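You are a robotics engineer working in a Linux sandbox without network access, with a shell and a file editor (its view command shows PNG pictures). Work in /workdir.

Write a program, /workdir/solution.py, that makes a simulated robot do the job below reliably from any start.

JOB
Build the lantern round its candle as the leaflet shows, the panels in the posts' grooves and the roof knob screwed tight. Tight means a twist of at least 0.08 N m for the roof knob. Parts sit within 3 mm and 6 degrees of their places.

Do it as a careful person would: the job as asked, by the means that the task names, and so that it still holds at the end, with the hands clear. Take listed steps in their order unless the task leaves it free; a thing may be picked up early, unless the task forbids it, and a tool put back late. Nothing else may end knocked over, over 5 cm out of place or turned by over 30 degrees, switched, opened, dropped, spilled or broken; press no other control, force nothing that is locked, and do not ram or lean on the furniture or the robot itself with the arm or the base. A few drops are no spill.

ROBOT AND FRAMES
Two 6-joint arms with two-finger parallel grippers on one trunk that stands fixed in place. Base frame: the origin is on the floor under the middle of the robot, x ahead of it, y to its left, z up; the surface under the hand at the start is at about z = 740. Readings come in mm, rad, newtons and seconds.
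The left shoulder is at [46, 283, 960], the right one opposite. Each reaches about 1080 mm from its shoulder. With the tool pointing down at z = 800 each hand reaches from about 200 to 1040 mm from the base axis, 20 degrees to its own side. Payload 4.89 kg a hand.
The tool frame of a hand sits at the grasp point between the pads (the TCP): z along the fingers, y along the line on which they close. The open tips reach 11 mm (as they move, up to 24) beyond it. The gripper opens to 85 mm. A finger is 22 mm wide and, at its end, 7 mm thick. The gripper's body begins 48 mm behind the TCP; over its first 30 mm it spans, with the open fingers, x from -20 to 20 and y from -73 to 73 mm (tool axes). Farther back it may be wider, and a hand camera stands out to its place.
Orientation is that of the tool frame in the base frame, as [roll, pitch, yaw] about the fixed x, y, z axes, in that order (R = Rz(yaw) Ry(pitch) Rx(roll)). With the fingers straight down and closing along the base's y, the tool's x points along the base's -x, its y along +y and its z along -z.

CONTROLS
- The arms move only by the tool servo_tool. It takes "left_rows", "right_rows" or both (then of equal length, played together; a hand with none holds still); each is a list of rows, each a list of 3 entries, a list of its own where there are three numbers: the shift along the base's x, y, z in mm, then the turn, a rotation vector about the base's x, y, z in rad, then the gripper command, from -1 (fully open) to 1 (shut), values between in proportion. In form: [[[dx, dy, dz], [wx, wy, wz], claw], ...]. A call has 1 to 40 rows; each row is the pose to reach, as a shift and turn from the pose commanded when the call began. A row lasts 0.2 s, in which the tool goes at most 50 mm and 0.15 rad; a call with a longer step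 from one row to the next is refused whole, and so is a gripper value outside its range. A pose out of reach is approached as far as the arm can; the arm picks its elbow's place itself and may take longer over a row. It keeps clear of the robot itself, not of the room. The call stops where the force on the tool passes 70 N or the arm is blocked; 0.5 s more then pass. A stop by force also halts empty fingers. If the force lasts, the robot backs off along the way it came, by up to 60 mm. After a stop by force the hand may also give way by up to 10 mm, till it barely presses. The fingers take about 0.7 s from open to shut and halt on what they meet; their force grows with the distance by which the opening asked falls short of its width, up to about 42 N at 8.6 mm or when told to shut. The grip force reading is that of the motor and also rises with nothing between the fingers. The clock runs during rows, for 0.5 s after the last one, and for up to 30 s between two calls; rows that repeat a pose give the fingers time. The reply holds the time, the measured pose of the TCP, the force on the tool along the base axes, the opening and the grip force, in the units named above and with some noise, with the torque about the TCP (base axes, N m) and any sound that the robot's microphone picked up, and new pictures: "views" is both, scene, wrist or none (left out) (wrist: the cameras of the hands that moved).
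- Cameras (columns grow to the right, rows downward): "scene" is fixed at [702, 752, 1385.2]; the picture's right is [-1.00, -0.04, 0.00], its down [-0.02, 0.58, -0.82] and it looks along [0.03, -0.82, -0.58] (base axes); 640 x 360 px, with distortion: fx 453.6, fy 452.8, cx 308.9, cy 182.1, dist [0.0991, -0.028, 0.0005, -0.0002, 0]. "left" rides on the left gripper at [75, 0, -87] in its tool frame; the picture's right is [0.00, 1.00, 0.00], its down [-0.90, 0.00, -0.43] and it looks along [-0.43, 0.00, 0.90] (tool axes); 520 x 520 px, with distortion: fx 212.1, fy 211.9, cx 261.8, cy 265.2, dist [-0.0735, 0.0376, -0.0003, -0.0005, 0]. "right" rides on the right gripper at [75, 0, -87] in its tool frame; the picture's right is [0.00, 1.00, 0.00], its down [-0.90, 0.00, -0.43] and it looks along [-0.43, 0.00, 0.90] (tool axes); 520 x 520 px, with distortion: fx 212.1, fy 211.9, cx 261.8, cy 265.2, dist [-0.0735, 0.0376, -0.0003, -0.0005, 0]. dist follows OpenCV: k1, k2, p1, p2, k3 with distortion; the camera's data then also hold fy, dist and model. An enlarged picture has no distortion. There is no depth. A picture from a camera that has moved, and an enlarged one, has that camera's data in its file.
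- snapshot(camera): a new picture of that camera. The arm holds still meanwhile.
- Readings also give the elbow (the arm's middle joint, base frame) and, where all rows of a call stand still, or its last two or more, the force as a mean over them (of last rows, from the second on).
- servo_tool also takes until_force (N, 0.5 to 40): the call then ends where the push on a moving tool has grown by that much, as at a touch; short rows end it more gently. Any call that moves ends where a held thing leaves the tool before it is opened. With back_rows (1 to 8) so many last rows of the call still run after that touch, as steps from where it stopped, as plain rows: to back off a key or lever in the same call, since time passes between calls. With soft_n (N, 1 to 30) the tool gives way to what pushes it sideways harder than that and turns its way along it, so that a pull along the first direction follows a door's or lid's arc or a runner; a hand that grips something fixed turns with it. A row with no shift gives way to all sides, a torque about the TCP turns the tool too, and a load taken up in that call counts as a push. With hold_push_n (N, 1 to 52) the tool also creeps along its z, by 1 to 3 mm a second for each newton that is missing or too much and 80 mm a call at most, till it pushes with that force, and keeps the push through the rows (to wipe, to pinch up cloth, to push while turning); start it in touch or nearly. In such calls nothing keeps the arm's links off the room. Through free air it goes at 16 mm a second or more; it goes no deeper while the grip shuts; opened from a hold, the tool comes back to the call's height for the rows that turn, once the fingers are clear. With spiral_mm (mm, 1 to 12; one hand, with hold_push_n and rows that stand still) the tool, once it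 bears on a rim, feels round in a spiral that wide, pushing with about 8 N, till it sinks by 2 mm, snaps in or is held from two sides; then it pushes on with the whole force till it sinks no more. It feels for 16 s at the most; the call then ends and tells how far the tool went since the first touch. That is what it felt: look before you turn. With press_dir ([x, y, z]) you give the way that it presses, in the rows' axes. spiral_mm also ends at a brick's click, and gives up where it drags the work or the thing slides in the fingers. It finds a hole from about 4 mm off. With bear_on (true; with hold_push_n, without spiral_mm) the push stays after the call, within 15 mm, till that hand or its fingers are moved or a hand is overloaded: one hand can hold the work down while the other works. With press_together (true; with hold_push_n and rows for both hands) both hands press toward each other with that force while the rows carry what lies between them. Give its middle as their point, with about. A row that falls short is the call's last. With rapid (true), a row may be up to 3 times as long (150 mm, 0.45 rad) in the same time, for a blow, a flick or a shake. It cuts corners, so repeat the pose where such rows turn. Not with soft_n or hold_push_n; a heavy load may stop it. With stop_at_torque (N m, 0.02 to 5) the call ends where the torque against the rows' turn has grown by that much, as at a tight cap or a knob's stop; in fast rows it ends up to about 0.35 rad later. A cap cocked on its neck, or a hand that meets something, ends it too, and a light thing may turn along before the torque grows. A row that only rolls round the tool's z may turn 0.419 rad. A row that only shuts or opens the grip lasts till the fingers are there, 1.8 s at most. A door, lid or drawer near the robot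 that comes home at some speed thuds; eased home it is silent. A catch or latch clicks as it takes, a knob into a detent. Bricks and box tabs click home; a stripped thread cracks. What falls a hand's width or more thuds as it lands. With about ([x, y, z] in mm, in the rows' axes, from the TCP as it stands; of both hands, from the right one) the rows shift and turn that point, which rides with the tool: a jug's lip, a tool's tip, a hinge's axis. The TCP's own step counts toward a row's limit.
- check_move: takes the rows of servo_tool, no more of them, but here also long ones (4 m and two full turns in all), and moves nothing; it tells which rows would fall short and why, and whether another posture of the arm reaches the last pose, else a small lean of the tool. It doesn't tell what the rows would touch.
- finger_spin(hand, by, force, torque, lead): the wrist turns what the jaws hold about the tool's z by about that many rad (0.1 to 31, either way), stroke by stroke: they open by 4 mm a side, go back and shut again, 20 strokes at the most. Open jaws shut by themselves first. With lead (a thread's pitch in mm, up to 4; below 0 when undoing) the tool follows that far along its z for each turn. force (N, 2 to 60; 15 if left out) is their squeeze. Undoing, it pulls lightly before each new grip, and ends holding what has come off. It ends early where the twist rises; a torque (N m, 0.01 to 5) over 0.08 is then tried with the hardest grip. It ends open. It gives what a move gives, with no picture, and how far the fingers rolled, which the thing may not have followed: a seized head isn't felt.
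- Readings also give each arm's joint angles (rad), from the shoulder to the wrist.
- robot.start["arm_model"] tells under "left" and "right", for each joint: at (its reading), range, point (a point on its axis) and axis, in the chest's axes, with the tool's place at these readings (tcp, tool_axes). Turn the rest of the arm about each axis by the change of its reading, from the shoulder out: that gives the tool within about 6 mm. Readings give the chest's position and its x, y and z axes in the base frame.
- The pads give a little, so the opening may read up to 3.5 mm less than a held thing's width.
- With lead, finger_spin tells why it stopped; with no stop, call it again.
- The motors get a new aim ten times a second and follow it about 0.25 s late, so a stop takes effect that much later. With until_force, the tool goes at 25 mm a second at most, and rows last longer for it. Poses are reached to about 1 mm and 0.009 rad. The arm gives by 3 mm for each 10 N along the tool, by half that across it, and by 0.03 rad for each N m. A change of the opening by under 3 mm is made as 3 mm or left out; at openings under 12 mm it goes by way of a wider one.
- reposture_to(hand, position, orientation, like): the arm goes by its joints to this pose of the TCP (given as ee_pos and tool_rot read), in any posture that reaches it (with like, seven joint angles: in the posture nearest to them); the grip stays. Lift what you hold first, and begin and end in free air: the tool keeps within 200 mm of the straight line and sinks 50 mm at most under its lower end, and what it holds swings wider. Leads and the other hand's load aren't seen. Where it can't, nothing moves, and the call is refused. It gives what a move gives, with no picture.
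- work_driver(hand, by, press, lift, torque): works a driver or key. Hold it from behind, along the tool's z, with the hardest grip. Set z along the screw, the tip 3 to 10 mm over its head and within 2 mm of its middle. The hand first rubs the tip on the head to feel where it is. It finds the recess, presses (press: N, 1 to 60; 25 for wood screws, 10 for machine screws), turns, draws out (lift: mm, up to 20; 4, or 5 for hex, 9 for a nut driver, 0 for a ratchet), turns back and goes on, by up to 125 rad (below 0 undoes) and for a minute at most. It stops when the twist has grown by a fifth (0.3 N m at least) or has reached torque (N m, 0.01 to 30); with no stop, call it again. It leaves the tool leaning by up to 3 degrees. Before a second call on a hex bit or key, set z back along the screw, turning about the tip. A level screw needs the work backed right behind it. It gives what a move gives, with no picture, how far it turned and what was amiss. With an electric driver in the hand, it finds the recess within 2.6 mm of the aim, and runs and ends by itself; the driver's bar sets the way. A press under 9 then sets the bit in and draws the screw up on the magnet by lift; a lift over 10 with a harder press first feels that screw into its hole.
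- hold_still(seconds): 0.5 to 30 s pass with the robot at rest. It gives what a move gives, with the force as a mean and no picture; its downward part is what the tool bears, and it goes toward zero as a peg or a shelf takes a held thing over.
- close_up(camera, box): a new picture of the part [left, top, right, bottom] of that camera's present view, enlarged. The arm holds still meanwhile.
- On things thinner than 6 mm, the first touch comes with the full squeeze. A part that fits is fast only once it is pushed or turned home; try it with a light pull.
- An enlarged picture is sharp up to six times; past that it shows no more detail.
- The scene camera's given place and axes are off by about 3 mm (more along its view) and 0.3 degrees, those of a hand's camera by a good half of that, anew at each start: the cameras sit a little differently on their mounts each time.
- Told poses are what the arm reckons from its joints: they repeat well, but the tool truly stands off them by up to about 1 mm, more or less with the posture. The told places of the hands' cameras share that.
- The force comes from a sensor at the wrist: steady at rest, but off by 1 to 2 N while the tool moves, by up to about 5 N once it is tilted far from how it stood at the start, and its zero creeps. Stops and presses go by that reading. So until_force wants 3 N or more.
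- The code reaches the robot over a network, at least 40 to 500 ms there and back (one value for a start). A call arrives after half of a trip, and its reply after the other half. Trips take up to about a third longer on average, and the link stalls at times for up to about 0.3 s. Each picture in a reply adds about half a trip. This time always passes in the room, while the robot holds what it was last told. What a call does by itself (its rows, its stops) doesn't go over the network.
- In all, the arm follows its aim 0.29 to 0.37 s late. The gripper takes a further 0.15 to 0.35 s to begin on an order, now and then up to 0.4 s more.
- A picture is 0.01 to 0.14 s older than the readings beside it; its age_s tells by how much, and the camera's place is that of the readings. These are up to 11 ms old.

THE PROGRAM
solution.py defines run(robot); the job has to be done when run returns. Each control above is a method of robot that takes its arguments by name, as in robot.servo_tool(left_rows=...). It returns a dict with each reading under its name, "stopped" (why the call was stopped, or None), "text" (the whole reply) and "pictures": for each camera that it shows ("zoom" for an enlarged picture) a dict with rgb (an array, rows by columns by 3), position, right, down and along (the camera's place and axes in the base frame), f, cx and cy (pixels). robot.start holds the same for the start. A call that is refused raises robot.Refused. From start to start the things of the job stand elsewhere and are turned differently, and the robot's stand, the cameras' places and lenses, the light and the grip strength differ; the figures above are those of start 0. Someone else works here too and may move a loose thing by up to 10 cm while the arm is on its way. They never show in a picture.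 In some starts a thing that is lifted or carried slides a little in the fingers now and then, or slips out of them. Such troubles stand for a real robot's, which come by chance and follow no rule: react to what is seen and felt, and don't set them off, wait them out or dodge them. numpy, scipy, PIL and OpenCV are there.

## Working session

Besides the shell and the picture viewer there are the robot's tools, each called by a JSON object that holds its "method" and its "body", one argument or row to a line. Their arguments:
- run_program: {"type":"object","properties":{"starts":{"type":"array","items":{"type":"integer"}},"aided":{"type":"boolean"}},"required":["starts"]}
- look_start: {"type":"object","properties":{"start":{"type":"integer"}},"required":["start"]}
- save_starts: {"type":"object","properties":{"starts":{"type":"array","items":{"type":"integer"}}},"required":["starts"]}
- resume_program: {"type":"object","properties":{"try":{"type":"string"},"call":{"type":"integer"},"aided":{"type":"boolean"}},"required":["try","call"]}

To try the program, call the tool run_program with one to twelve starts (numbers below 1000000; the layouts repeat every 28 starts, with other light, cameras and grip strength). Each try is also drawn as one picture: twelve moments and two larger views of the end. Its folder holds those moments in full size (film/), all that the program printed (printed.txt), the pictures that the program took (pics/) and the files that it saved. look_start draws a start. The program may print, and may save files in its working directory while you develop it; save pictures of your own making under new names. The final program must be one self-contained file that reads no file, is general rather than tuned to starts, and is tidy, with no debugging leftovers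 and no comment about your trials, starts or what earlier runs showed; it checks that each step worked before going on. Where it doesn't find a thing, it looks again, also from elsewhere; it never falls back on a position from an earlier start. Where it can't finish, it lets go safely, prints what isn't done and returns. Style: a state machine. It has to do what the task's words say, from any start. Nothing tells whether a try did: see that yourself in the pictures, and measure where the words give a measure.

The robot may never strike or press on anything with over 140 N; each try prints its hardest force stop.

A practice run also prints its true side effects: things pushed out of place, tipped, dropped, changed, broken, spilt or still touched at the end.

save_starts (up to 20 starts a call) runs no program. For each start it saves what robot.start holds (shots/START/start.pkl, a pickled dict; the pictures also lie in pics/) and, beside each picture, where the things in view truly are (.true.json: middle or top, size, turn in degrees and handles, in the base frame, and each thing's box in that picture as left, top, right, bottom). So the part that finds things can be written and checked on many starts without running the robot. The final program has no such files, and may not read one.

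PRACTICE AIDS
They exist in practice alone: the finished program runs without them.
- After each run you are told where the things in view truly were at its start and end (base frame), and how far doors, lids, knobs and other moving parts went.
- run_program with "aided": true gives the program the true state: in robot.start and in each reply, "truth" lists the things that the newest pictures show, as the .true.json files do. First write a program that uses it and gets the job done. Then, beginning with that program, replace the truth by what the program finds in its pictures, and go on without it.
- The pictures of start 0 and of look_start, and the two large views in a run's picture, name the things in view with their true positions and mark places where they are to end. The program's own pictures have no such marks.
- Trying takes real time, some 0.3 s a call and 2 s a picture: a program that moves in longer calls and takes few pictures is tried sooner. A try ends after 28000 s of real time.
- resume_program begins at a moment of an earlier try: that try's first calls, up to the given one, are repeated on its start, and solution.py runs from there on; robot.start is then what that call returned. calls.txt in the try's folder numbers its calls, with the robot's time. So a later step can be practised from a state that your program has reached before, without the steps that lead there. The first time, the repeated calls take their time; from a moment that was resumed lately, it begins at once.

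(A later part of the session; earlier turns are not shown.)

```bash
cd /workdir; cat src/h_build.py
```

```text
# ---------------------------------------------------------------------------------------------
# The state machine: each state does one step, checks it and gives the next state.
#
#   begin -> survey -> choose -> view_seat -> sight -> pick -> bring -> (sound) -> enter -> lower -> release
#   release -> choose, for the next part; the knob goes by tighten; the end is inspect -> park.
#   A part that has fallen over or stands too cramped goes choose -> sight -> pick -> set_down -> release.
#   Any trouble leads to recover, and from there by set_down or release to a new survey.
# ---------------------------------------------------------------------------------------------

HOVER = 3.0             # how high over its hole a part is lined up
APPROACH = SAG + 18     # and how high it is brought there
SOUNDED = POST, PANEL, KNOB     # how far down these hang in the fingers is hard to see
PECKS = np.r_[np.zeros((2, 3)), circle(0.5, 0, 4), circle(1.0, 0, 8)[[1, 5, 3, 7, 0, 4, 2, 6]], circle(1.6, 0, 8)]
CANT = 4.5 * DEG        # a panel goes into its grooves corner by corner
RACK_PLAY = 2.2 * DEG   # how far a panel may be tipped in its rack, to bring it within reach
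TIGHT = 0.13            # N m, well over what the job asks
PATIENCE = 12           # how often a state may come round before one more part is in its place


def entries(seat, grip):
    """The part's poses, as seen from its seat, where it meets a rim; each with the point that is to go in."""
    if seat.kind is not PANEL:
        return [(pose(seat.depth * Z), np.zeros(3))]
    far = -np.sign(grip[0, 0])      # the end that is turned away from the camera goes first
    corners = [side * 51.5 * X for side in (far, -far)]
    return [(pose(corner * 51 / 51.5 + seat.depth * Z, far * CANT * Y) @ pose(-corner), corner) for corner in corners]


class Builder:
    def __init__(self, robot):
        self.robot, self.bench = robot, Bench(robot)
        self.hand = self.bench.hands[1]
        self.seat = self.part = self.plan = self.depot = None
        self.snags = 0                              # troubles since the part was picked up
        self.shunned = collections.Counter()        # troubles by hand, kind of part and hold
        self.missed = []                            # things looked for anew since the last part went in
        self.tight = self.ending = False
        self.doubts = []

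    def run(self):
        state, visits = self.begin, collections.Counter()
        while state:
            stage = state, len(self.bench.built)
            visits[stage] += 1
            try:
                state = state() if visits[stage] <= PATIENCE else self.give_up
            except Exception as trouble:        # also a refused call, or a picture that no fit can use
                print(f"Trouble: {trouble}")
                state = None if self.ending else self.recover
        self.report()

    def begin(self):
        for hand in self.bench.hands:
            hand.shift(max(hand.home[2, 3] - hand.tool[2, 3], 0) * Z)
        self.bench.find_board()
        return self.survey

    def survey(self):
        if not self.hand.load:
            self.part = None
        self.bench.survey()
        return self.bring if self.hand.load else self.choose

    def choose(self):
        """Ticks off a part that is in its place. Then takes the farthest open seat of the leaflet's
        next step, and the part, hand and grip that suit it."""
        bench, self.part = self.bench, None
        seats = next(filter(None, ([seat for seat in step if not seat.thing] for step in bench.steps)), None)
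        if seats is None:
            return self.inspect
        kind = seats[0].kind
        parts = [thing for thing in bench.things if thing.kind is kind and thing not in bench.built + bench.lost]
        for seat, part in itertools.product(seats, parts):
            if bench.at_seat(seat, part):
                if bench.in_place(seat, part) and (self.tight or not seat.thread):
                    part.where = min(part.where @ kind.turns, key=lambda turn: distance(turn, bench.home(seat)))
                    seat.thing, bench.wary, self.missed = part, bench.wary and bool(bench.lost), []
                    return self.choose
                seats, parts = [seat], [part]
                break
        if not parts or bench.base in bench.lost:
            raise Trouble(f"the {(kind if not parts else BASE).name} is not to be found")
        seats = sorted(seats, key=lambda seat: -bench.goal(seat)[0, 3])[:len(parts)]
        awkward = next(filter(self.awkward, parts), None)
        plan = min(min(self.regrips(hand, awkward)) for hand in bench.hands) if awkward else self.assign(seats, parts)
        if plan.cost >= 6 * BARRED:
            raise Trouble(f"no grip takes the {kind.name} to its place")
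        bench.take_up(plan.hand)
        self.seat, self.plan, self.hand, self.part = seats[0], plan, plan.hand, plan.part
        self.part.where = self.part.where @ plan.pick_grip @ inverse(plan.place_grip)
        return self.sight if awkward else self.view_seat

    def assign(self, seats, parts):
        """The plan for the first seat that leaves good ones for the others; a part out of its rack goes first."""
        plans = [min(pair) for pair in zip(*(self.plans(hand, seats, parts) for hand in self.bench.hands))]
        costs = np.reshape([plan.cost for plan in plans], (len(seats), -1))
        costs[0] -= [BARRED * (part.where[2, 3] < BOARD_TOP + 3) for part in parts]
        costs[1:] = np.minimum(costs[1:], BARRED)
        return plans[linear_sum_assignment(costs)[1][0]]

    def aversions(self, hand, kind, grips):
        return vec(*[[20 * self.shunned[hand, kind, hold] ** 2] for hold in range(len(grips))])

    def plans(self, hand, seats, parts):
        """For each seat and each part, this hand's best plan; later seats need not mind the other parts."""
        bench, kind = self.bench, seats[0].kind
        room, tips = bench.surroundings(hand), (0.0, -RACK_PLAY) if kind is PANEL else (0.0,)

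        @functools.cache
        def picks(part, tip, later):
            where, obstacles = tipped(part.where, tip * Y), room + bench.shapes(*(parts if later else [part]))
            return grip_costs(hand, kind, kind.grips, where, obstacles, kind.lift) + 30 * bool(tip)

        for seat in seats:
            later = seat is not seats[0]
            gone = [part for part in parts if later or bench.at_seat(seat, part)]
            goal, obstacles = bench.goal(seat), room + bench.shapes(*gone)
            places = grip_costs(hand, kind, kind.grips, goal, obstacles, seat.depth + 15)
            tools = np.array([goal @ entries(seat, grip)[0][0] @ grip for grip in kind.grips.reshape(-1, 4, 4)])
            places += 6 * risk(hand, shifted(tools, HOVER * Z), obstacles, kind.width).reshape(places.shape)
            places += kind.dislikes[:, None] + self.aversions(hand, kind, kind.grips) + 10 * (hand is not self.hand)
            for part in parts:
                yield min(best_plan(hand, part, kind.grips, picks(part, tip, later), places, tip=tip) for tip in tips)

    def awkward(self, part):
        """Whether a part needs a regrip: it has fallen over, or it is the knob and has no room above it."""
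        bench = self.bench
        if fallen(part.where) or part.kind is not KNOB or part.where[2, 3] > BOARD_TOP + 3:
            return fallen(part.where)
        tools = [shifted(part.where @ KNOB.grips[0], rise * Z) for rise in (35, 60)]
        return all(sum(risk(hand, above, bench.surroundings(hand) + bench.shapes(part), KNOB.opening)
                       for above in tools).min() > 9 for hand in bench.hands)

    def regrips(self, hand, part):
        """This hand's plans to set a part down in a clearing: upright, or else so that it can be stood up next."""
        bench, kind, grips = self.bench, part.kind, WAIST_GRIPS[part.kind]
        obstacles = bench.surroundings(hand) + bench.shapes(part)
        picks = grip_costs(hand, kind, grips, part.where, obstacles, 25) + self.aversions(hand, kind, grips)
        for spot, heading in itertools.product(bench.clearings(part), range(0, 360, 60)):
            depots = [kind.resting(spot, tilt, heading * DEG) for tilt in (0, QUARTER)]
            standing, lying = (grip_costs(hand, kind, grips, depot, obstacles, 25) for depot in depots)
            lying += 300 + (standing.min(axis=1) + lying.min(axis=1)).min()
            for depot, places in zip(depots, (standing, lying)):
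                yield best_plan(hand, part, grips, picks, places, depot=depot)

    def view_seat(self):
        """Measures what is to bear the part, while the hand is still empty."""
        bench, hand = self.bench, self.hand
        marks = bench.marks(self.seat) + 0.5 * Z
        middle, bearers = marks.mean(axis=0), [bearer.thing for bearer, _ in self.seat.marks]
        span = np.ptp(marks, axis=0).max()
        liked = hand.aiming(bench.goal(self.seat) @ self.plan.place_grip, middle, 190 + 0.4 * span)
        hand.jaws(OPEN)
        bench.face(hand, marks, liked, subjects=bearers + [self.part])
        view = hand.look(marks, 45)
        if not bench.measure_lantern(view, 3.0, middle):
            raise Trouble("the lantern is not as it was left")
        for bearer in bearers:
            if bearer is not bench.base:
                bench.measure(view, bearer, 1.0)
        return self.sight

    def sight(self):
        """Makes sure, from a safe height, that the part and the things round it are still there."""
        bench, hand, part = self.bench, self.hand, self.part
        before, corners, missing = part.where, part.corners, len(bench.lost)
        liked = hand.aiming(part.where @ self.plan.place_grip, carry(part.where, part.shape.high[2] * Z), 230)
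        bench.face(hand, carry(part.where, part.shape.skin), liked, corners[:, 2].max() + 25, [part])
        if not bench.measure(hand.look(corners, 25), part, 4.0):
            self.miss_part()
        bench.check(hand, part, *self.missed)
        if len(bench.lost) > missing:
            self.missed += bench.lost
            return self.survey
        return self.pick if distance(before, part.where) < 8 else self.choose

    def miss_part(self):
        """Has the part looked for anew; if it is missed a second time, it is also come at in another way."""
        self.shunned[self.hand, self.part.kind, self.plan.hold] += self.part in self.missed
        self.missed.append(self.part)
        self.bench.lose(self.part)

    def pick(self):
        """Measures the part from right above, grips it and lifts it clear."""
        bench, hand, part, plan = self.bench, self.hand, self.part, self.plan
        kind, before, seated = part.kind, part.where, bench.at_seat(self.seat, part)
        hand.jaws(kind.opening)
        bench.travel(hand, raised(hand, tipped(part.where, plan.tip * Y) @ plan.place_grip, kind.rise))
        if not bench.measure(hand.look(part.corners, 10), part, 2.1):
            self.miss_part()
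            return self.survey
        if distance(before, part.where) > 30:
            return self.choose
        origin = tipped(part.where, plan.tip * Y)
        self.depot, self.snags = origin if plan.depot is None else plan.depot, 0
        tool = origin @ plan.place_grip
        hand.move(raised(hand, tool, kind.rise), step=10.0)
        hand.move(tool, step=4.0, until_force=8.0)
        if distance(hand.tool, tool) > 4:
            raise Trouble(f"the fingers meet something on their way round the {kind.name}")
        if seated and self.seat.thread:
            return self.tighten
        hand.jaws(0)
        if abs(hand.width - kind.width + 1) > 3.5:
            raise Trouble(f"the fingers have not closed on the {kind.name}")
        miss = inverse(hand.tool) @ tool        # the pads square the part up, but leave it as it is in their plane
        hand.load = part
        hand.grip = pose(place_of(miss) * (1, 0, 1), turn_between(pose(), miss) * Y) @ inverse(plan.place_grip)
        lift = self.seat.depth + 15 - min(self.height(), self.seat.depth) if seated else kind.lift
        hand.move(raised(hand, hand.aimed, lift), step=5.0, until_force=15.0)
        if hand.stopped:
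            hand.load = None
            raise Trouble(f"the {kind.name} does not come free")
        lifted = part.where
        bench.measure_load(hand, hand.look(part.corners, 10))
        slide = (lifted - part.where)[2, 3]
        return self.bring if slide < 0.45 * kind.grasp and plan.depot is None else self.set_down

    def bring(self):
        """Carries the part over its seat, and looks whether either has shifted."""
        bench, hand, seat = self.bench, self.hand, self.seat
        bench.travel(hand, raised(hand, bench.goal(seat) @ inverse(hand.grip), seat.depth + APPROACH))
        view = hand.look(np.r_[self.part.corners, bench.marks(seat)], 25)
        bench.measure_load(hand, view)
        if not bench.measure_lantern(view, 2.0, bench.marks(seat).mean(axis=0)):
            raise Trouble("the lantern is not as it was left")
        return self.sound if seat.kind in SOUNDED else self.enter

    def sound(self):
        """Touches the rim beside the hole with the part's foot, to feel how far down it hangs."""
        bench, hand, seat, part = self.bench, self.hand, self.seat, self.part
        goal = bench.goal(seat)
        aside = PITCH * goal[:3, 0] if seat.kind is PANEL else 6 * hand.tool[:3, 1]
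        tools = np.array([shifted(goal, side * aside) @ inverse(hand.grip) for side in (1, -1)])
        tool = tools[np.argmin(risk(hand, shifted(tools, (seat.depth + APPROACH) * Z), bench.obstacles(hand)))]
        hand.move(raised(hand, tool, seat.depth + APPROACH), step=15.0)
        hand.move(raised(hand, tool, seat.depth + 5), step=2.5, until_force=4.0)
        if not (hand.stopped or hand.feel(22, 1.2)):
            raise Trouble(f"the {part.kind.name} does not touch the rim")
        hand.grip = inverse(hand.tool) @ shifted(part.where, (seat.depth - self.height()) * Z)
        hand.shift(9 * Z)
        bench.measure_load(hand, hand.look(part.corners, 10), felt=True)
        return self.enter

    def enter(self):
        """Lines the part up by sight and pecks with it until it goes in."""
        bench, hand, seat = self.bench, self.hand, self.seat
        for entry, point in entries(seat, inverse(hand.grip)):
            for offset in PECKS:
                hand.settle(shifted(bench.goal(seat) @ entry, HOVER * Z), point)
                if not self.look_at_seat():
                    raise Trouble("the lantern is not as it was left")
                rim = shifted(bench.goal(seat) @ entry, offset)
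                hand.settle(shifted(rim, HOVER * Z), point)
                if not hand.feel(HOVER + 6.5, 1.5, 3.5) and seat.kind is PANEL:     # it may have swung instead
                    self.look_at_seat()
                if carry(self.part.where, point)[2] < carry(rim, point)[2] - min(3.2, seat.depth - 1.0):
                    break
            else:
                raise Trouble(f"the {seat.kind.name} does not go in")
        return self.lower

    def look_at_seat(self):
        """Measures the part and the lantern in one picture; tells whether the lantern was made out."""
        bench, hand = self.bench, self.hand
        marks = bench.marks(self.seat)
        view = hand.look(np.vstack([self.part.corners] + [marks + corner for corner in square(10, 0)]), 6)
        bench.measure_load(hand, view, felt=self.seat.kind in SOUNDED)
        return bench.measure_lantern(view, 0.7, marks.mean(axis=0))

    def height(self):
        return (self.part.where - self.bench.goal(self.seat))[2, 3]

    def lower(self):
        """Lets the part down until its seat bears it; where it catches on the way, it is lifted and rocked."""
        bench, hand, seat = self.bench, self.hand, self.seat
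        if seat.kind is PANEL:
            hand.settle(shifted(bench.goal(seat), (seat.depth - 11) * Z), np.zeros(3))
        for force in 5.0, 7.0, 9.0, 12.0:
            if self.height() > 10 and hand.feel(self.height() - 6, 3.5, 5.0):
                hand.shift(np.clip(seat.depth - 8 - self.height(), 1, 15) * Z)
                for way in 1, -2, 1:
                    hand.shift(way * 0.3 * force * hand.tool[:3, 1])
            elif hand.feel(max(self.height(), 0) + 3 + 0.7 * force, 1.5, force) and self.height() < 2.2:
                return self.tighten if seat.thread else self.release
            else:
                self.look_at_seat()
                hand.shift(np.clip(place_of(bench.goal(seat) - self.part.where), -1, 1) * (1, 1, 0) + Z)
        if self.height() < seat.depth - 8:      # caught deep in its seat, it is let go rather than pulled at
            return self.release
        raise Trouble(f"the {seat.kind.name} does not come down on its seat")

    def tighten(self):
        """Spins the knob on until the wrist feels the torque."""
        hand, axis = self.hand, place_of(self.bench.goal(self.seat))
        hand.load, self.tight = None, False
        for _ in range(5):
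            if hand.spin(20.0, TIGHT):
                self.tight = True
                return self.release
            hand.shift((axis - place_of(hand.aimed)) * (1, 1, 0))
        raise Trouble("the knob does not come tight")

    def let_go(self):
        hand, kind = self.hand, self.part.kind
        hand.load = None
        hand.jaws(kind.opening)
        hand.move(raised(hand, hand.aimed, kind.rise), step=8.0)

    def release(self):
        """Lets go, draws back and looks where the part has stayed."""
        bench, part, seat = self.bench, self.part, self.seat
        self.let_go()
        if bench.at_seat(seat, part):
            home = bench.home(seat)
            rise = (part.where - home)[2, 3]
            guesses = [home, shifted(home, rise * Z)] if 5 < rise < seat.depth + seat.thread else [home]
            view = self.hand.look(np.r_[part.corners, carry(home, part.shape.corners)], 10)
            shares = [bench.fit_resting(view, part.kind, guess, 1.5, bench.shapes(part))[1] for guess in guesses]
            part.where = guesses[-1] if shares[-1] > shares[0] + 0.05 else home
            if bench.measure(view, part, 1.5):
                return self.survey if bench.lost else self.choose
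        elif part.corners[:, 2].min() > BOARD_TOP + 6:
            part.where = pose(place_of(part.where) * (1, 1, 0) + BOARD_TOP * Z, yaw_of(part.where) * Z)
        bench.lose(part)
        return self.survey

    def recover(self):
        """Draws back, and has the lantern and a part that is no longer held looked for anew."""
        bench, hand = self.bench, self.hand
        if not bench.base:
            return self.begin
        bench.wary = True
        bench.lose(bench.base)
        if not self.part:
            return self.survey
        self.shunned[hand, self.part.kind, self.plan.hold] += 1
        if not hand.load:
            return self.release
        top = max(thing.corners[:, 2].max() for thing in bench.built) + 5
        lift = np.clip(top - self.part.corners[:, 2].min(), 10, 140)
        hand.move(raised(hand, hand.aimed, lift), step=10.0, until_force=20.0)
        self.snags += 1
        return self.survey if self.snags < 2 and self.plan.depot is None else self.set_down

    def set_down(self):
        """Sets the part down for a new grip: at the plan's depot, else where it was taken from."""
        bench, hand, part, depot = self.bench, self.hand, self.part, self.depot
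        askew = distance(shifted(depot, (part.where - depot)[2, 3] * Z), part.where) > 6
        for offset in PECKS[1:6]:
            if askew or offset.any():
                bench.travel(hand, raised(hand, depot @ inverse(hand.grip), part.kind.lift + SAG))
                with contextlib.suppress(Trouble):      # where it is not made out, it goes down by feel alone
                    bench.measure_load(hand, hand.look(part.corners, 10))
                hand.settle(shifted(depot, offset + (part.kind.lift + SAG / 2) * Z), np.zeros(3))
            hand.move(shifted(depot @ inverse(hand.grip), offset - 5 * Z), step=3.0, until_force=5.0)
            if (part.where - depot)[2, 3] < 3.5:
                break
        return self.release

    def give_up(self):
        """Sets down what is still held: where it was taken from, else on what is under it."""
        hand, self.ending = self.hand, True
        if hand.load:
            with contextlib.suppress(Trouble):
                self.set_down()
            hand.feel(self.part.corners[:, 2].min() - BENCH_TOP + 5, 4.0, 5.0)
            self.let_go()
        return self.park

    def inspect(self):
        """Looks the finished lantern over from two sides."""
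        bench, hand, shares = self.bench, self.hand, {}
        corners = np.vstack([part.corners for part in bench.built])
        self.ending = True
        for yaw in -40 * DEG, 40 * DEG:
            with contextlib.suppress(NoWay):
                liked = hand.aiming(tool_pose(Z, yaw, 25 * DEG), carry(bench.base.where, 130 * Z), 360)
                bench.face(hand, corners[::20], liked, subjects=bench.built)
                view = hand.look(corners, 10)
                bench.measure_lantern(view, 2.0, place_of(bench.base.where))
                for part in bench.built:
                    if len(view.trace(part.shape, part.where, bench.shapes(part))[0]) > 25:
                        share = bench.fit_resting(view, part.kind, part.where, 1.0, bench.shapes(part))[1]
                        shares[part] = max(share, shares.get(part, 0.0))
        self.doubts = [part.kind.name for part, share in shares.items() if share < 0.7 * SURE]
        return self.park

    def park(self):
        for hand in self.bench.hands:
            self.bench.travel(hand, hand.home)

    def report(self):
        undone = [f"{seat.kind.name} not in its place" for seat in self.bench.seats if not seat.thing]
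        undone += [f"{name} no longer seen in its place" for name in self.doubts]
        undone += ["roof knob not tight"] * (not self.tight)
        print("Not done: " + "; ".join(undone) if undone else "The lantern is built and its knob is tight.")


def run(robot):
    Builder(robot).run()
```

```bash
cd /workdir; cat src/d_vision.py src/e_arm.py
```

```text
# ---------------------------------------------------------------------------------------------
# Seeing: shapes are fitted to the edges in the hand cameras' pictures.
# ---------------------------------------------------------------------------------------------

def camera_pose(picture):
    told = np.eye(4)
    told[:3, :3] = Rotation.from_matrix(np.c_[picture["right"], picture["down"], picture["along"]]).as_matrix()
    told[:3, 3] = picture["position"]
    return told


def lookup(image, pixels):
    """The image's values at these pixels (any shape ending in 2)."""
    flat = pixels.reshape(-1, 2).astype(np.float32)
    padded = np.resize(flat, (-(-len(flat) // 512), 512, 2))
    values = cv2.remap(image, padded, None, cv2.INTER_LINEAR, borderMode=cv2.BORDER_REPLICATE)
    return values.reshape(padded.shape[0] * 512, -1)[:len(flat)].reshape(pixels.shape[:-1] + (-1,))


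def edge_field(image, blur):
    """Each pixel's edge as strength * (cos, sin) of twice its normal's angle; soft shadows count little."""
    def tensor(sigma):
        smooth = cv2.GaussianBlur(image, (0, 0), sigma)
        dx, dy = (cv2.Sobel(smooth, cv2.CV_32F, *order) / 8 for order in ((1, 0), (0, 1)))
        return (dx * dx).sum(axis=2), (dy * dy).sum(axis=2), (dx * dy).sum(axis=2)

    xx, yy, xy = tensor(0.9)
    wide = tensor(2.7)
    sharp = np.maximum(np.sqrt(xx + yy) - np.sqrt(wide[0] + wide[1]) - 0.3, 0)
    field = np.dstack([xx - yy, 2 * xy]) * (sharp / (sharp + 2.0) / (xx + yy + 1e-6))[..., None]
    return cv2.GaussianBlur(field, (0, 0), blur) * max(1.0, math.hypot(blur, 1.2) / 1.2) if blur > 0.3 else field


class View:
    """An enlarged (hence undistorted) picture, its camera and the things that may stand in the way."""

    def __init__(self, picture, tool, mount, blockers):
        self.rgb = np.asarray(picture["rgb"], np.float32)
        self.image = cv2.GaussianBlur(16 * np.sqrt(self.rgb + 8), (0, 0), 0.7)
        self.f, self.centre = picture["f"], vec(picture["cx"], picture["cy"])
        self.tool, self.camera, self.blockers = tool, tool @ mount, blockers

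    def project(self, points):
        local = carry(inverse(self.camera), points)
        depth = np.maximum(local[..., 2], 1.0)
        return self.centre + self.f * local[..., :2] / depth[..., None], depth

    def inside(self, pixels, border=3):
        return ((pixels > border) & (pixels < vec(*self.rgb.shape[1::-1]) - 1 - border)).all(axis=-1)

    def sees(self, points, others=()):
        seen = self.inside(self.project(points)[0])
        seen[seen] = in_sight(place_of(self.camera), points[seen], self.blockers + list(others))
        return seen

    def trace(self, shape, where, others=()):
        """The visible edge points of a shape: their places, pixels, picture normals and mm per pixel."""
        eye = carry(inverse(where), place_of(self.camera))
        points, tangents = shape.outline(eye)
        free = ~shape.hides(eye, points)
        points, tangents = carry(where, points[free]), tangents[free] @ where[:3, :3].T
        pixels, depth = self.project(points)
        along = self.project(points + tangents)[0] - pixels
        keep = self.sees(points, others) & (length(along) * depth / self.f > 0.12)
        return points[keep], pixels[keep], unit(along[keep, ::-1] * (-1, 1)), depth[keep] / self.f

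    def leverage(self, points, normals, grain, pivot):
        """How far (in mm) edge points seem to move along their normals with each part of a twist about a pivot."""
        pixels = self.project(points)[0]
        slopes = np.stack([((self.project(points + 0.1 * axis)[0] - pixels) * normals).sum(axis=1) * 10 * grain
                           for axis in (X, Y, Z)], axis=1)
        return np.c_[slopes, np.cross(points - pivot, slopes)]

    def peaks(self, pixels, normals, reach, count=4):
        """The strongest edges along each normal: their offsets in pixels and strengths from 0 to 1."""
        steps = np.arange(-reach - 2, reach + 3)
        across = normals[:, ::-1] * (-1, 1)
        grid = pixels[:, None] + steps[:, None] * normals[:, None]
        profile = sum(lookup(self.image, grid + k * across[:, None]) for k in (-2, -0.7, 0.7, 2)) / 4
        slope = length(profile[:, 2:] - profile[:, :-2]) / 2
        left, middle, right = slope[:, :-2], slope[:, 1:-1], slope[:, 2:]
        offsets = steps[2:-2] + 0.5 * (left - right) / np.minimum(left - 2 * middle + right, -1e-6)
        nearby = cv2.dilate(slope.astype(np.float32), np.ones((1, 7), np.uint8))[:, 1:-1]
        strength = np.where((middle > left) & (middle >= right) & (middle > 0.4 * nearby), middle, 0)
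        best = np.argsort(-strength, axis=1)[:, :count]
        strength = np.maximum(np.take_along_axis(strength, best, axis=1) - 1.0, 0)
        return np.clip(np.take_along_axis(offsets, best, axis=1), -reach, reach), strength / (strength + 2.5)


def nudged(where, twist, pivot):
    return shifted(turned(where, twist[3:], pivot), twist[:3])


def match(view, shape, where, others, reach, pivot):
    """Edge candidates for a shape: how each point moves with a twist about the pivot, offsets, strengths."""
    points, pixels, normals, grain = view.trace(shape, where, others)
    if not len(points):
        return np.zeros((0, 6)), np.zeros((0, 4)), np.zeros((0, 4)), grain
    offsets, strengths = view.peaks(pixels, normals, int(np.clip(reach / np.median(grain), 4, 60)))
    return view.leverage(points, normals, grain, pivot), offsets * grain[:, None], strengths, grain


def importance(rows):
    """Weights for edge points, given how they move with a twist: one counts more if it tells what no other does."""
    rows = rows * (1, 1, 1, 0.02, 0.02, 0.02)
    say = (rows * np.linalg.solve(rows.T @ rows + 0.3 * np.eye(6), rows.T).T).sum(axis=1)
    return 0.4 / max(len(rows), 1) + 0.6 * say / max(say.sum(), 1e-9)


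def support(view, shape, where, others=()):
    """The share of a shape's visible edges that the picture bears out."""
    rows, offsets, strengths, grain = match(view, shape, where, others, 1.0, carry(where, shape.middle))
    near = np.abs(offsets) < np.maximum(1.3 * grain, 0.35)[:, None]
    return importance(rows) @ np.minimum((strengths * near).max(axis=1, initial=0) * 3, 1)


def bore_shows(view, where):
    """Above zero if the picture is dark where a knob at this pose turns its bore to the camera, below if it is not."""
    if unit(place_of(where - view.camera)) @ where[:3, 2] < 0.25:
        return 0.0
    bore, face = (lookup(view.image, view.project(carry(where, circle(radius, 0, 12)))[0]).mean(axis=1)
                  for radius in (1.3, 5.7))
    return 2 * (1 - bore.mean() / face.min()) - 0.15


def refine(view, shape, guess, freedom, others=(), reach=2.0, pivot=None, start=None):
    """Fits a pose to the edges near it. The freedom's columns are the twists expected of the guess."""
    pivot = carry(guess, shape.middle) if pivot is None else pivot
    amount = np.zeros(freedom.shape[1]) if start is None else start.copy()
    for window in (reach, reach / 2, reach / 4, 0.0):
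        rows, offsets, strengths, grain = match(view, shape, nudged(guess, freedom @ amount, pivot), others,
                                                1.5 * window + 0.8, pivot + (freedom @ amount)[:3])
        rows, step = rows @ freedom, np.zeros_like(amount)
        for width in window * vec(0.7, 0.6, 0.5, 0.4, 0.35):
            sigma = np.maximum(width, np.maximum(0.8 * grain, 0.15))
            weights = strengths * np.exp(-0.5 * ((offsets - (rows @ step)[:, None]) / sigma[:, None]) ** 2)
            weights *= (shape.spacing / 8 / np.maximum(0.5 * grain, 0.15) ** 2 / (weights.sum(axis=1) + 0.15))[:, None]
            normal = rows.T @ (weights.sum(axis=1)[:, None] * rows) + np.eye(len(amount))
            step = np.linalg.solve(normal, rows.T @ (weights * offsets).sum(axis=1) - amount)
        amount += step
    return nudged(guess, freedom @ amount, pivot)


def freedoms(shift=(0, 0, 0), turn=(0, 0, 0), axes=np.eye(3)):
    """Expected errors along and about three axes (the columns of axes), as twists."""
    columns = [np.r_[axis * size, 0, 0, 0] for axis, size in zip(axes.T, shift) if size]
    columns += [np.r_[0, 0, 0, axis * size] for axis, size in zip(axes.T, turn) if size]
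    return np.array(columns).T


def locate(view, shape, guess, freedom, others=(), pivot=None):
    """Searches up to twice the freedom around a guess; gives the best pose and its support."""
    pivot = carry(guess, shape.middle) if pivot is None else pivot
    points, _, normals, grain = view.trace(shape, guess, others)
    if len(points) <= 5:
        return guess, 0.0
    travel = vec(*[np.sqrt(((twist[:3] + np.cross(twist[3:], points - pivot)) ** 2).sum(axis=1).mean())
                   for twist in freedom.T])
    stride = 0.7
    while np.prod(2 * np.floor(2 * travel / stride) + 1) > 4000:
        stride *= 1.1
    amounts = vec(*itertools.product(*[np.arange(-(2 * t // stride), 2 * t // stride + 1) * stride / max(t, 1e-9)
                                       for t in travel]))
    twists = amounts @ freedom.T
    turns = Rotation.from_rotvec(twists[:, 3:]).as_matrix()
    weights = importance(view.leverage(points, normals, grain, pivot))
    pick = np.searchsorted(weights.cumsum(), np.linspace(0.002, 0.998, 150) * weights.sum())
    pixels = view.project((points[pick] - pivot) @ turns.transpose(0, 2, 1) + pivot + twists[:, None, :3])[0]
    field = lookup(edge_field(view.image, 0.4 * stride / np.median(grain)), pixels)
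    nx, ny = normals[pick].T
    agreement = (field[..., 0] * (nx * nx - ny * ny) + field[..., 1] * 2 * nx * ny) * view.inside(pixels)
    scores = np.clip(agreement, -0.2, 0.8).mean(axis=1) - 0.004 * (amounts ** 2).sum(axis=1)
    best = guess, -1.0
    for _ in range(3):
        top = np.argmax(scores)
        if scores[top] > -np.inf:
            found = refine(view, shape, guess, freedom, others, max(1.2, stride), pivot, amounts[top])
            best = max(best, (found, support(view, shape, found, others)), key=lambda result: result[1])
            scores[length((amounts - amounts[top]) * travel) < 1.8 * stride] = -np.inf
    return best


def fit(view, shape, guess, choices, others, pivot):
    """Tries searches from the narrowest on: each is a handicap, a drop from the guess and a freedom.

    A wider one has to be better by its handicap.
    """
    best, bar = (guess, 0.0), -1.0
    for handicap, drop, freedom in choices:
        if bar + handicap < 1:
            where, share = locate(view, shape, shifted(guess, -drop * Z), freedom, others, pivot - drop * Z)
            if share - handicap > bar:
                best, bar = (where, share), share - handicap
    return best


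def scan(view, shape, stance, turn, cell=2.0):
    """Poses of a shape in one stance, anywhere in a picture, the likeliest first."""
    eyes = carry(inverse(stance), place_of(stance) + circle(100, 500, 4))
    points, tangents = shape.outline(eyes.mean(axis=0))
    keep = np.all([~shape.hides(eye, points) for eye in eyes], axis=0) & (np.abs(tangents @ stance[2, :3]) < 0.1)
    points, tangents = points[keep] @ stance[:3, :3].T, tangents[keep] @ stance[:3, :3].T
    xs, ys = (place_of(view.camera)[k] + np.arange(-half, half, cell / 2) for k, half in ((0, 400), (1, 560)))
    floor = np.dstack([*np.meshgrid(xs, ys, indexing="ij"), np.full((len(xs), len(ys)), stance[2, 3])])
    levels, fields = points[:, 2].round(), {}
    for level in np.unique(levels):
        if (levels == level).mean() > 0.08:
            field = edge_field(lookup(view.image, view.project(floor + level * Z)[0]), 1.6)[::2, ::2]
            coarse = floor[::8, ::8] + level * Z
            seen = cv2.erode(view.sees(coarse.reshape(-1, 3)).reshape(coarse.shape[:2]).astype(np.float32), None)
            fields[level] = field * cv2.resize(seen, field.shape[1::-1])[..., None]
    radius = length(points[:, :2]).max()
    half = int(radius / cell) + 2
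    best, yaws = np.zeros((len(xs) // 2, len(ys) // 2), np.float32), 0.0
    for yaw in np.linspace(-turn / 2, turn / 2, math.ceil(turn * radius / 3.5) + 1):
        cells = (carry(pose(turn=yaw * Z), points)[:, :2] / cell).round().astype(int) + half
        phase = (tangents @ (1, 1j, 0) * np.exp(1j * yaw)) ** 2
        score, channels = 0.0, enumerate((phase.real, -phase.imag))
        for (level, field), (channel, weight) in itertools.product(fields.items(), channels):
            kernel = np.zeros((2 * half + 1,) * 2, np.float32)
            np.add.at(kernel, tuple(cells[levels == level].T), weight[levels == level] / len(points))
            score += cv2.filter2D(field[..., channel], -1, kernel, borderType=cv2.BORDER_CONSTANT)
        best, yaws = np.maximum(best, score), np.where(score > best, yaw, yaws)
    peaks = np.argwhere((best == cv2.dilate(best, np.ones((7, 7), np.uint8))) & (best > 0.35 * best.max()))
    return [pose(floor[2 * i, 2 * j], yaws[i, j] * Z) @ shifted(stance, -place_of(stance))
            for i, j in sorted(peaks, key=lambda peak: -best[tuple(peak)])]


# ---------------------------------------------------------------------------------------------
# The arms
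# ---------------------------------------------------------------------------------------------

OPEN = 85.0
CAMERA_MOUNT = pose((75, 0, -87), -25.47 * DEG * Y) @ pose(turn=QUARTER * Z)
UPPER_ARM, FOREARM, WRIST_OFFSET, WRIST_LINK, HAND_LENGTH = 425.0, 392.2, 133.5, 100.0, 242.0


class Hand:
    """One arm with its gripper and camera."""

    def __init__(self, robot, side):
        self.robot, self.side, self.sign = robot, side, 1 if side == "left" else -1
        self.lens = robot.start["pictures"][side]
        self.shoulder = vec(*robot.start["chest position"]) + robot.start["arm_model"][side]["point"][0]
        self.home = tool_pose((460, 330 * self.sign, 1080))
        self.mount = CAMERA_MOUNT       # how the camera truly sits on the gripper
        self.offset = np.zeros(3)       # brings this arm's reckoning in line with the bench's height
        self.calibrated = False
        self.claw = -1.0
        self.load, self.grip = None, None       # the thing held, and its pose in the tool frame
        self.read(robot.start)
        self.aim = self.told
        self.drift = place_of(camera_pose(self.lens) @ inverse(CAMERA_MOUNT)) - place_of(self.told)

    def read(self, reply):
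        def reading(name):
            return np.array(reply[f"{self.side}_{name}"], float)

        self.told = pose(reading("ee_pos"), Rotation.from_euler("xyz", reading("tool_rot")).as_rotvec())
        self.width = float(reading("grip_width"))
        self.stopped, self.leant = reply["stopped"], "leant on" in reply["text"]
        if self.load:
            self.load.where = self.tool @ self.grip

    @property
    def tool(self):
        return shifted(self.told, self.drift + self.offset)

    @property
    def aimed(self):
        """Where the tool is bound for: the arm lands on it in small steps, now short and now over."""
        return shifted(self.aim, self.drift + self.offset)

    def posture(self, tools):
        """For tool poses: what is left of the reach (mm), the wrist's roll, and balls along the arm."""
        along = tools[:, :3, 2]
        wrist = place_of(tools) - HAND_LENGTH * along - self.shoulder
        swing = np.arctan2(wrist[:, 1], wrist[:, 0])
        swing += self.sign * np.arcsin(WRIST_OFFSET / np.maximum(length(wrist[:, :2]), WRIST_OFFSET))
        out = np.c_[np.cos(swing), np.sin(swing), 0 * swing]
        across = np.cross(Z, out)
        link = unit(np.cross(along, across))
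        corner = wrist - WRIST_LINK * link
        end = corner + self.sign * WRIST_OFFSET * across
        span = length(end)
        roll = np.arctan2((tools[:, :3, 1] * link).sum(axis=1), -(tools[:, :3, 0] * link).sum(axis=1))
        slack = np.min([UPPER_ARM + FOREARM - span, span - 250, 200 * (2.9 - np.abs(roll)),
                        400 * (0.93 - np.abs((along * across).sum(axis=1)))], axis=0)
        bend = np.arccos(np.clip((span ** 2 + UPPER_ARM ** 2 - FOREARM ** 2) / (2 * span * UPPER_ARM), -1, 1))
        rise = np.arcsin(end[:, 2] / span) + bend
        elbow = UPPER_ARM * (np.cos(rise)[:, None] * out + np.sin(rise)[:, None] * Z)
        centres = [corner, (corner + wrist) / 2, (corner + end) / 2] + [end + k / 4 * (elbow - end) for k in range(5)]
        return slack, roll, np.stack(centres, axis=1) + self.shoulder, vec(46, 44, 44, 44, 44, 44, 46, 58)

    def shift(self, shift, turn=(0, 0, 0), step=40.0, **options):
        """Moves straight on from the pose now commanded."""
        shift, turn = np.asarray(shift, float), np.asarray(turn, float)
        count = min(39, math.ceil(max(length(shift) / step, length(turn) / min(0.14, step / 150), 1)))
        rows = [[(shift * k / count).tolist(), (turn * k / count).tolist(), self.claw]
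                for k in [*range(1, count + 1), count]]
        self.read(self.robot.servo_tool(**{self.side + "_rows": rows}, **options))
        aim = shifted(turned(self.aim, turn, place_of(self.aim)), shift)
        miss, twist = place_of(self.told) - place_of(aim), turn_between(aim, self.told)
        twist *= 1.0 if length(twist) > 0.8 * DEG else 0.25 * turn.any()
        self.aim = shifted(turned(aim, twist, place_of(aim)), miss * np.where(np.abs(miss) > 1.0, 1.0, 0.25))
        if self.load and (self.width < self.load.kind.width - 5 or "left the tool" in str(self.stopped)):
            name, self.load = self.load.kind.name, None
            raise Trouble(f"the {name} has left the fingers")

    def move(self, goal, **options):
        self.shift(place_of(goal) - place_of(self.aimed), turn_between(self.aim, goal), **options)

    def jaws(self, width):
        claw = float(np.clip(1 - 2 * width / OPEN, -1, 1))
        if claw != self.claw:
            self.claw = claw
            self.shift((0, 0, 0))

    def feel(self, drop, step, force=4.0):
        """Goes down until something is touched; tells whether it was."""
        self.shift(-drop * Z, step=step, until_force=force)
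        return bool(self.stopped)

    def settle(self, goal, point):
        """Brings the load to a pose, minding above all this point of it."""
        turn = turn_between(self.load.where, goal)
        if length(turn) > 0.45 * DEG:
            self.shift(place_of(goal @ inverse(self.grip) - self.aimed), turn, 5.0, until_force=8.0)
        shift = carry(goal, point) - carry(self.load.where, point) - place_of(self.aimed - self.tool)
        if length(shift) > 0.15:
            self.shift(shift, step=5.0, until_force=8.0)

    def spin(self, angle, torque):
        """Screws on what is between the fingers; tells whether the torque was reached."""
        reply = self.robot.finger_spin(hand=self.side, by=angle, force=20, torque=torque, lead=math.copysign(1, angle))
        self.read(reply)
        self.aim, self.claw = self.told, 1 - 2 * self.width / OPEN
        return "torque asked for" in reply["text"]

    def sees(self, tool, points, others):
        """Which points the camera would have in sight with the tool at this pose."""
        camera = tool @ self.mount
        local = carry(inverse(camera), points)
        own = [(gripper_shape(round(self.width)), tool)] + ([(self.load.shape, tool @ self.grip)] if self.load else [])
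        framed = np.abs(local[:, :2]).max(axis=1) < 1.1 * local[:, 2]
        return framed & in_sight(place_of(camera), points, own + others)

    def look(self, points, margin=5.0):
        """An enlarged picture that takes in these points."""
        local = carry(inverse(self.tool @ self.mount), np.reshape(points, (-1, 3)))
        depth = np.maximum(local[:, 2:], 20.0)
        flat = np.r_[(local[:, :2] - margin) / depth, (local[:, :2] + margin) / depth].clip(-1.3, 1.3)
        pixels = vec(self.lens["cx"], self.lens["cy"]) + self.lens["f"] * flat
        size = self.lens["rgb"].shape[0]
        half = np.clip(np.ptp(pixels, axis=0).max() / 2, size / 12, size / 2)
        middle = np.clip((pixels.min(axis=0) + pixels.max(axis=0)) / 2, half, size - half)
        corners = [int(round(v)) for v in np.r_[middle - half, middle + half]]
        picture = self.robot.close_up(camera=self.side, box=corners)["pictures"]["zoom"]
        tool = camera_pose(picture) @ inverse(CAMERA_MOUNT)
        self.drift += 0.5 * (place_of(tool) - place_of(self.told) - self.drift)
        tool = shifted(tool, self.offset)
        return View(picture, tool, self.mount, [(gripper_shape(round(self.width)), tool)])

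    def aiming(self, tool, point, distance):
        """A tool pose, shifted so that the camera has a point before it, just clear of the fingers."""
        return shifted(tool, point - carry(tool @ self.mount, distance * vec(0, -0.1, 1)))
```

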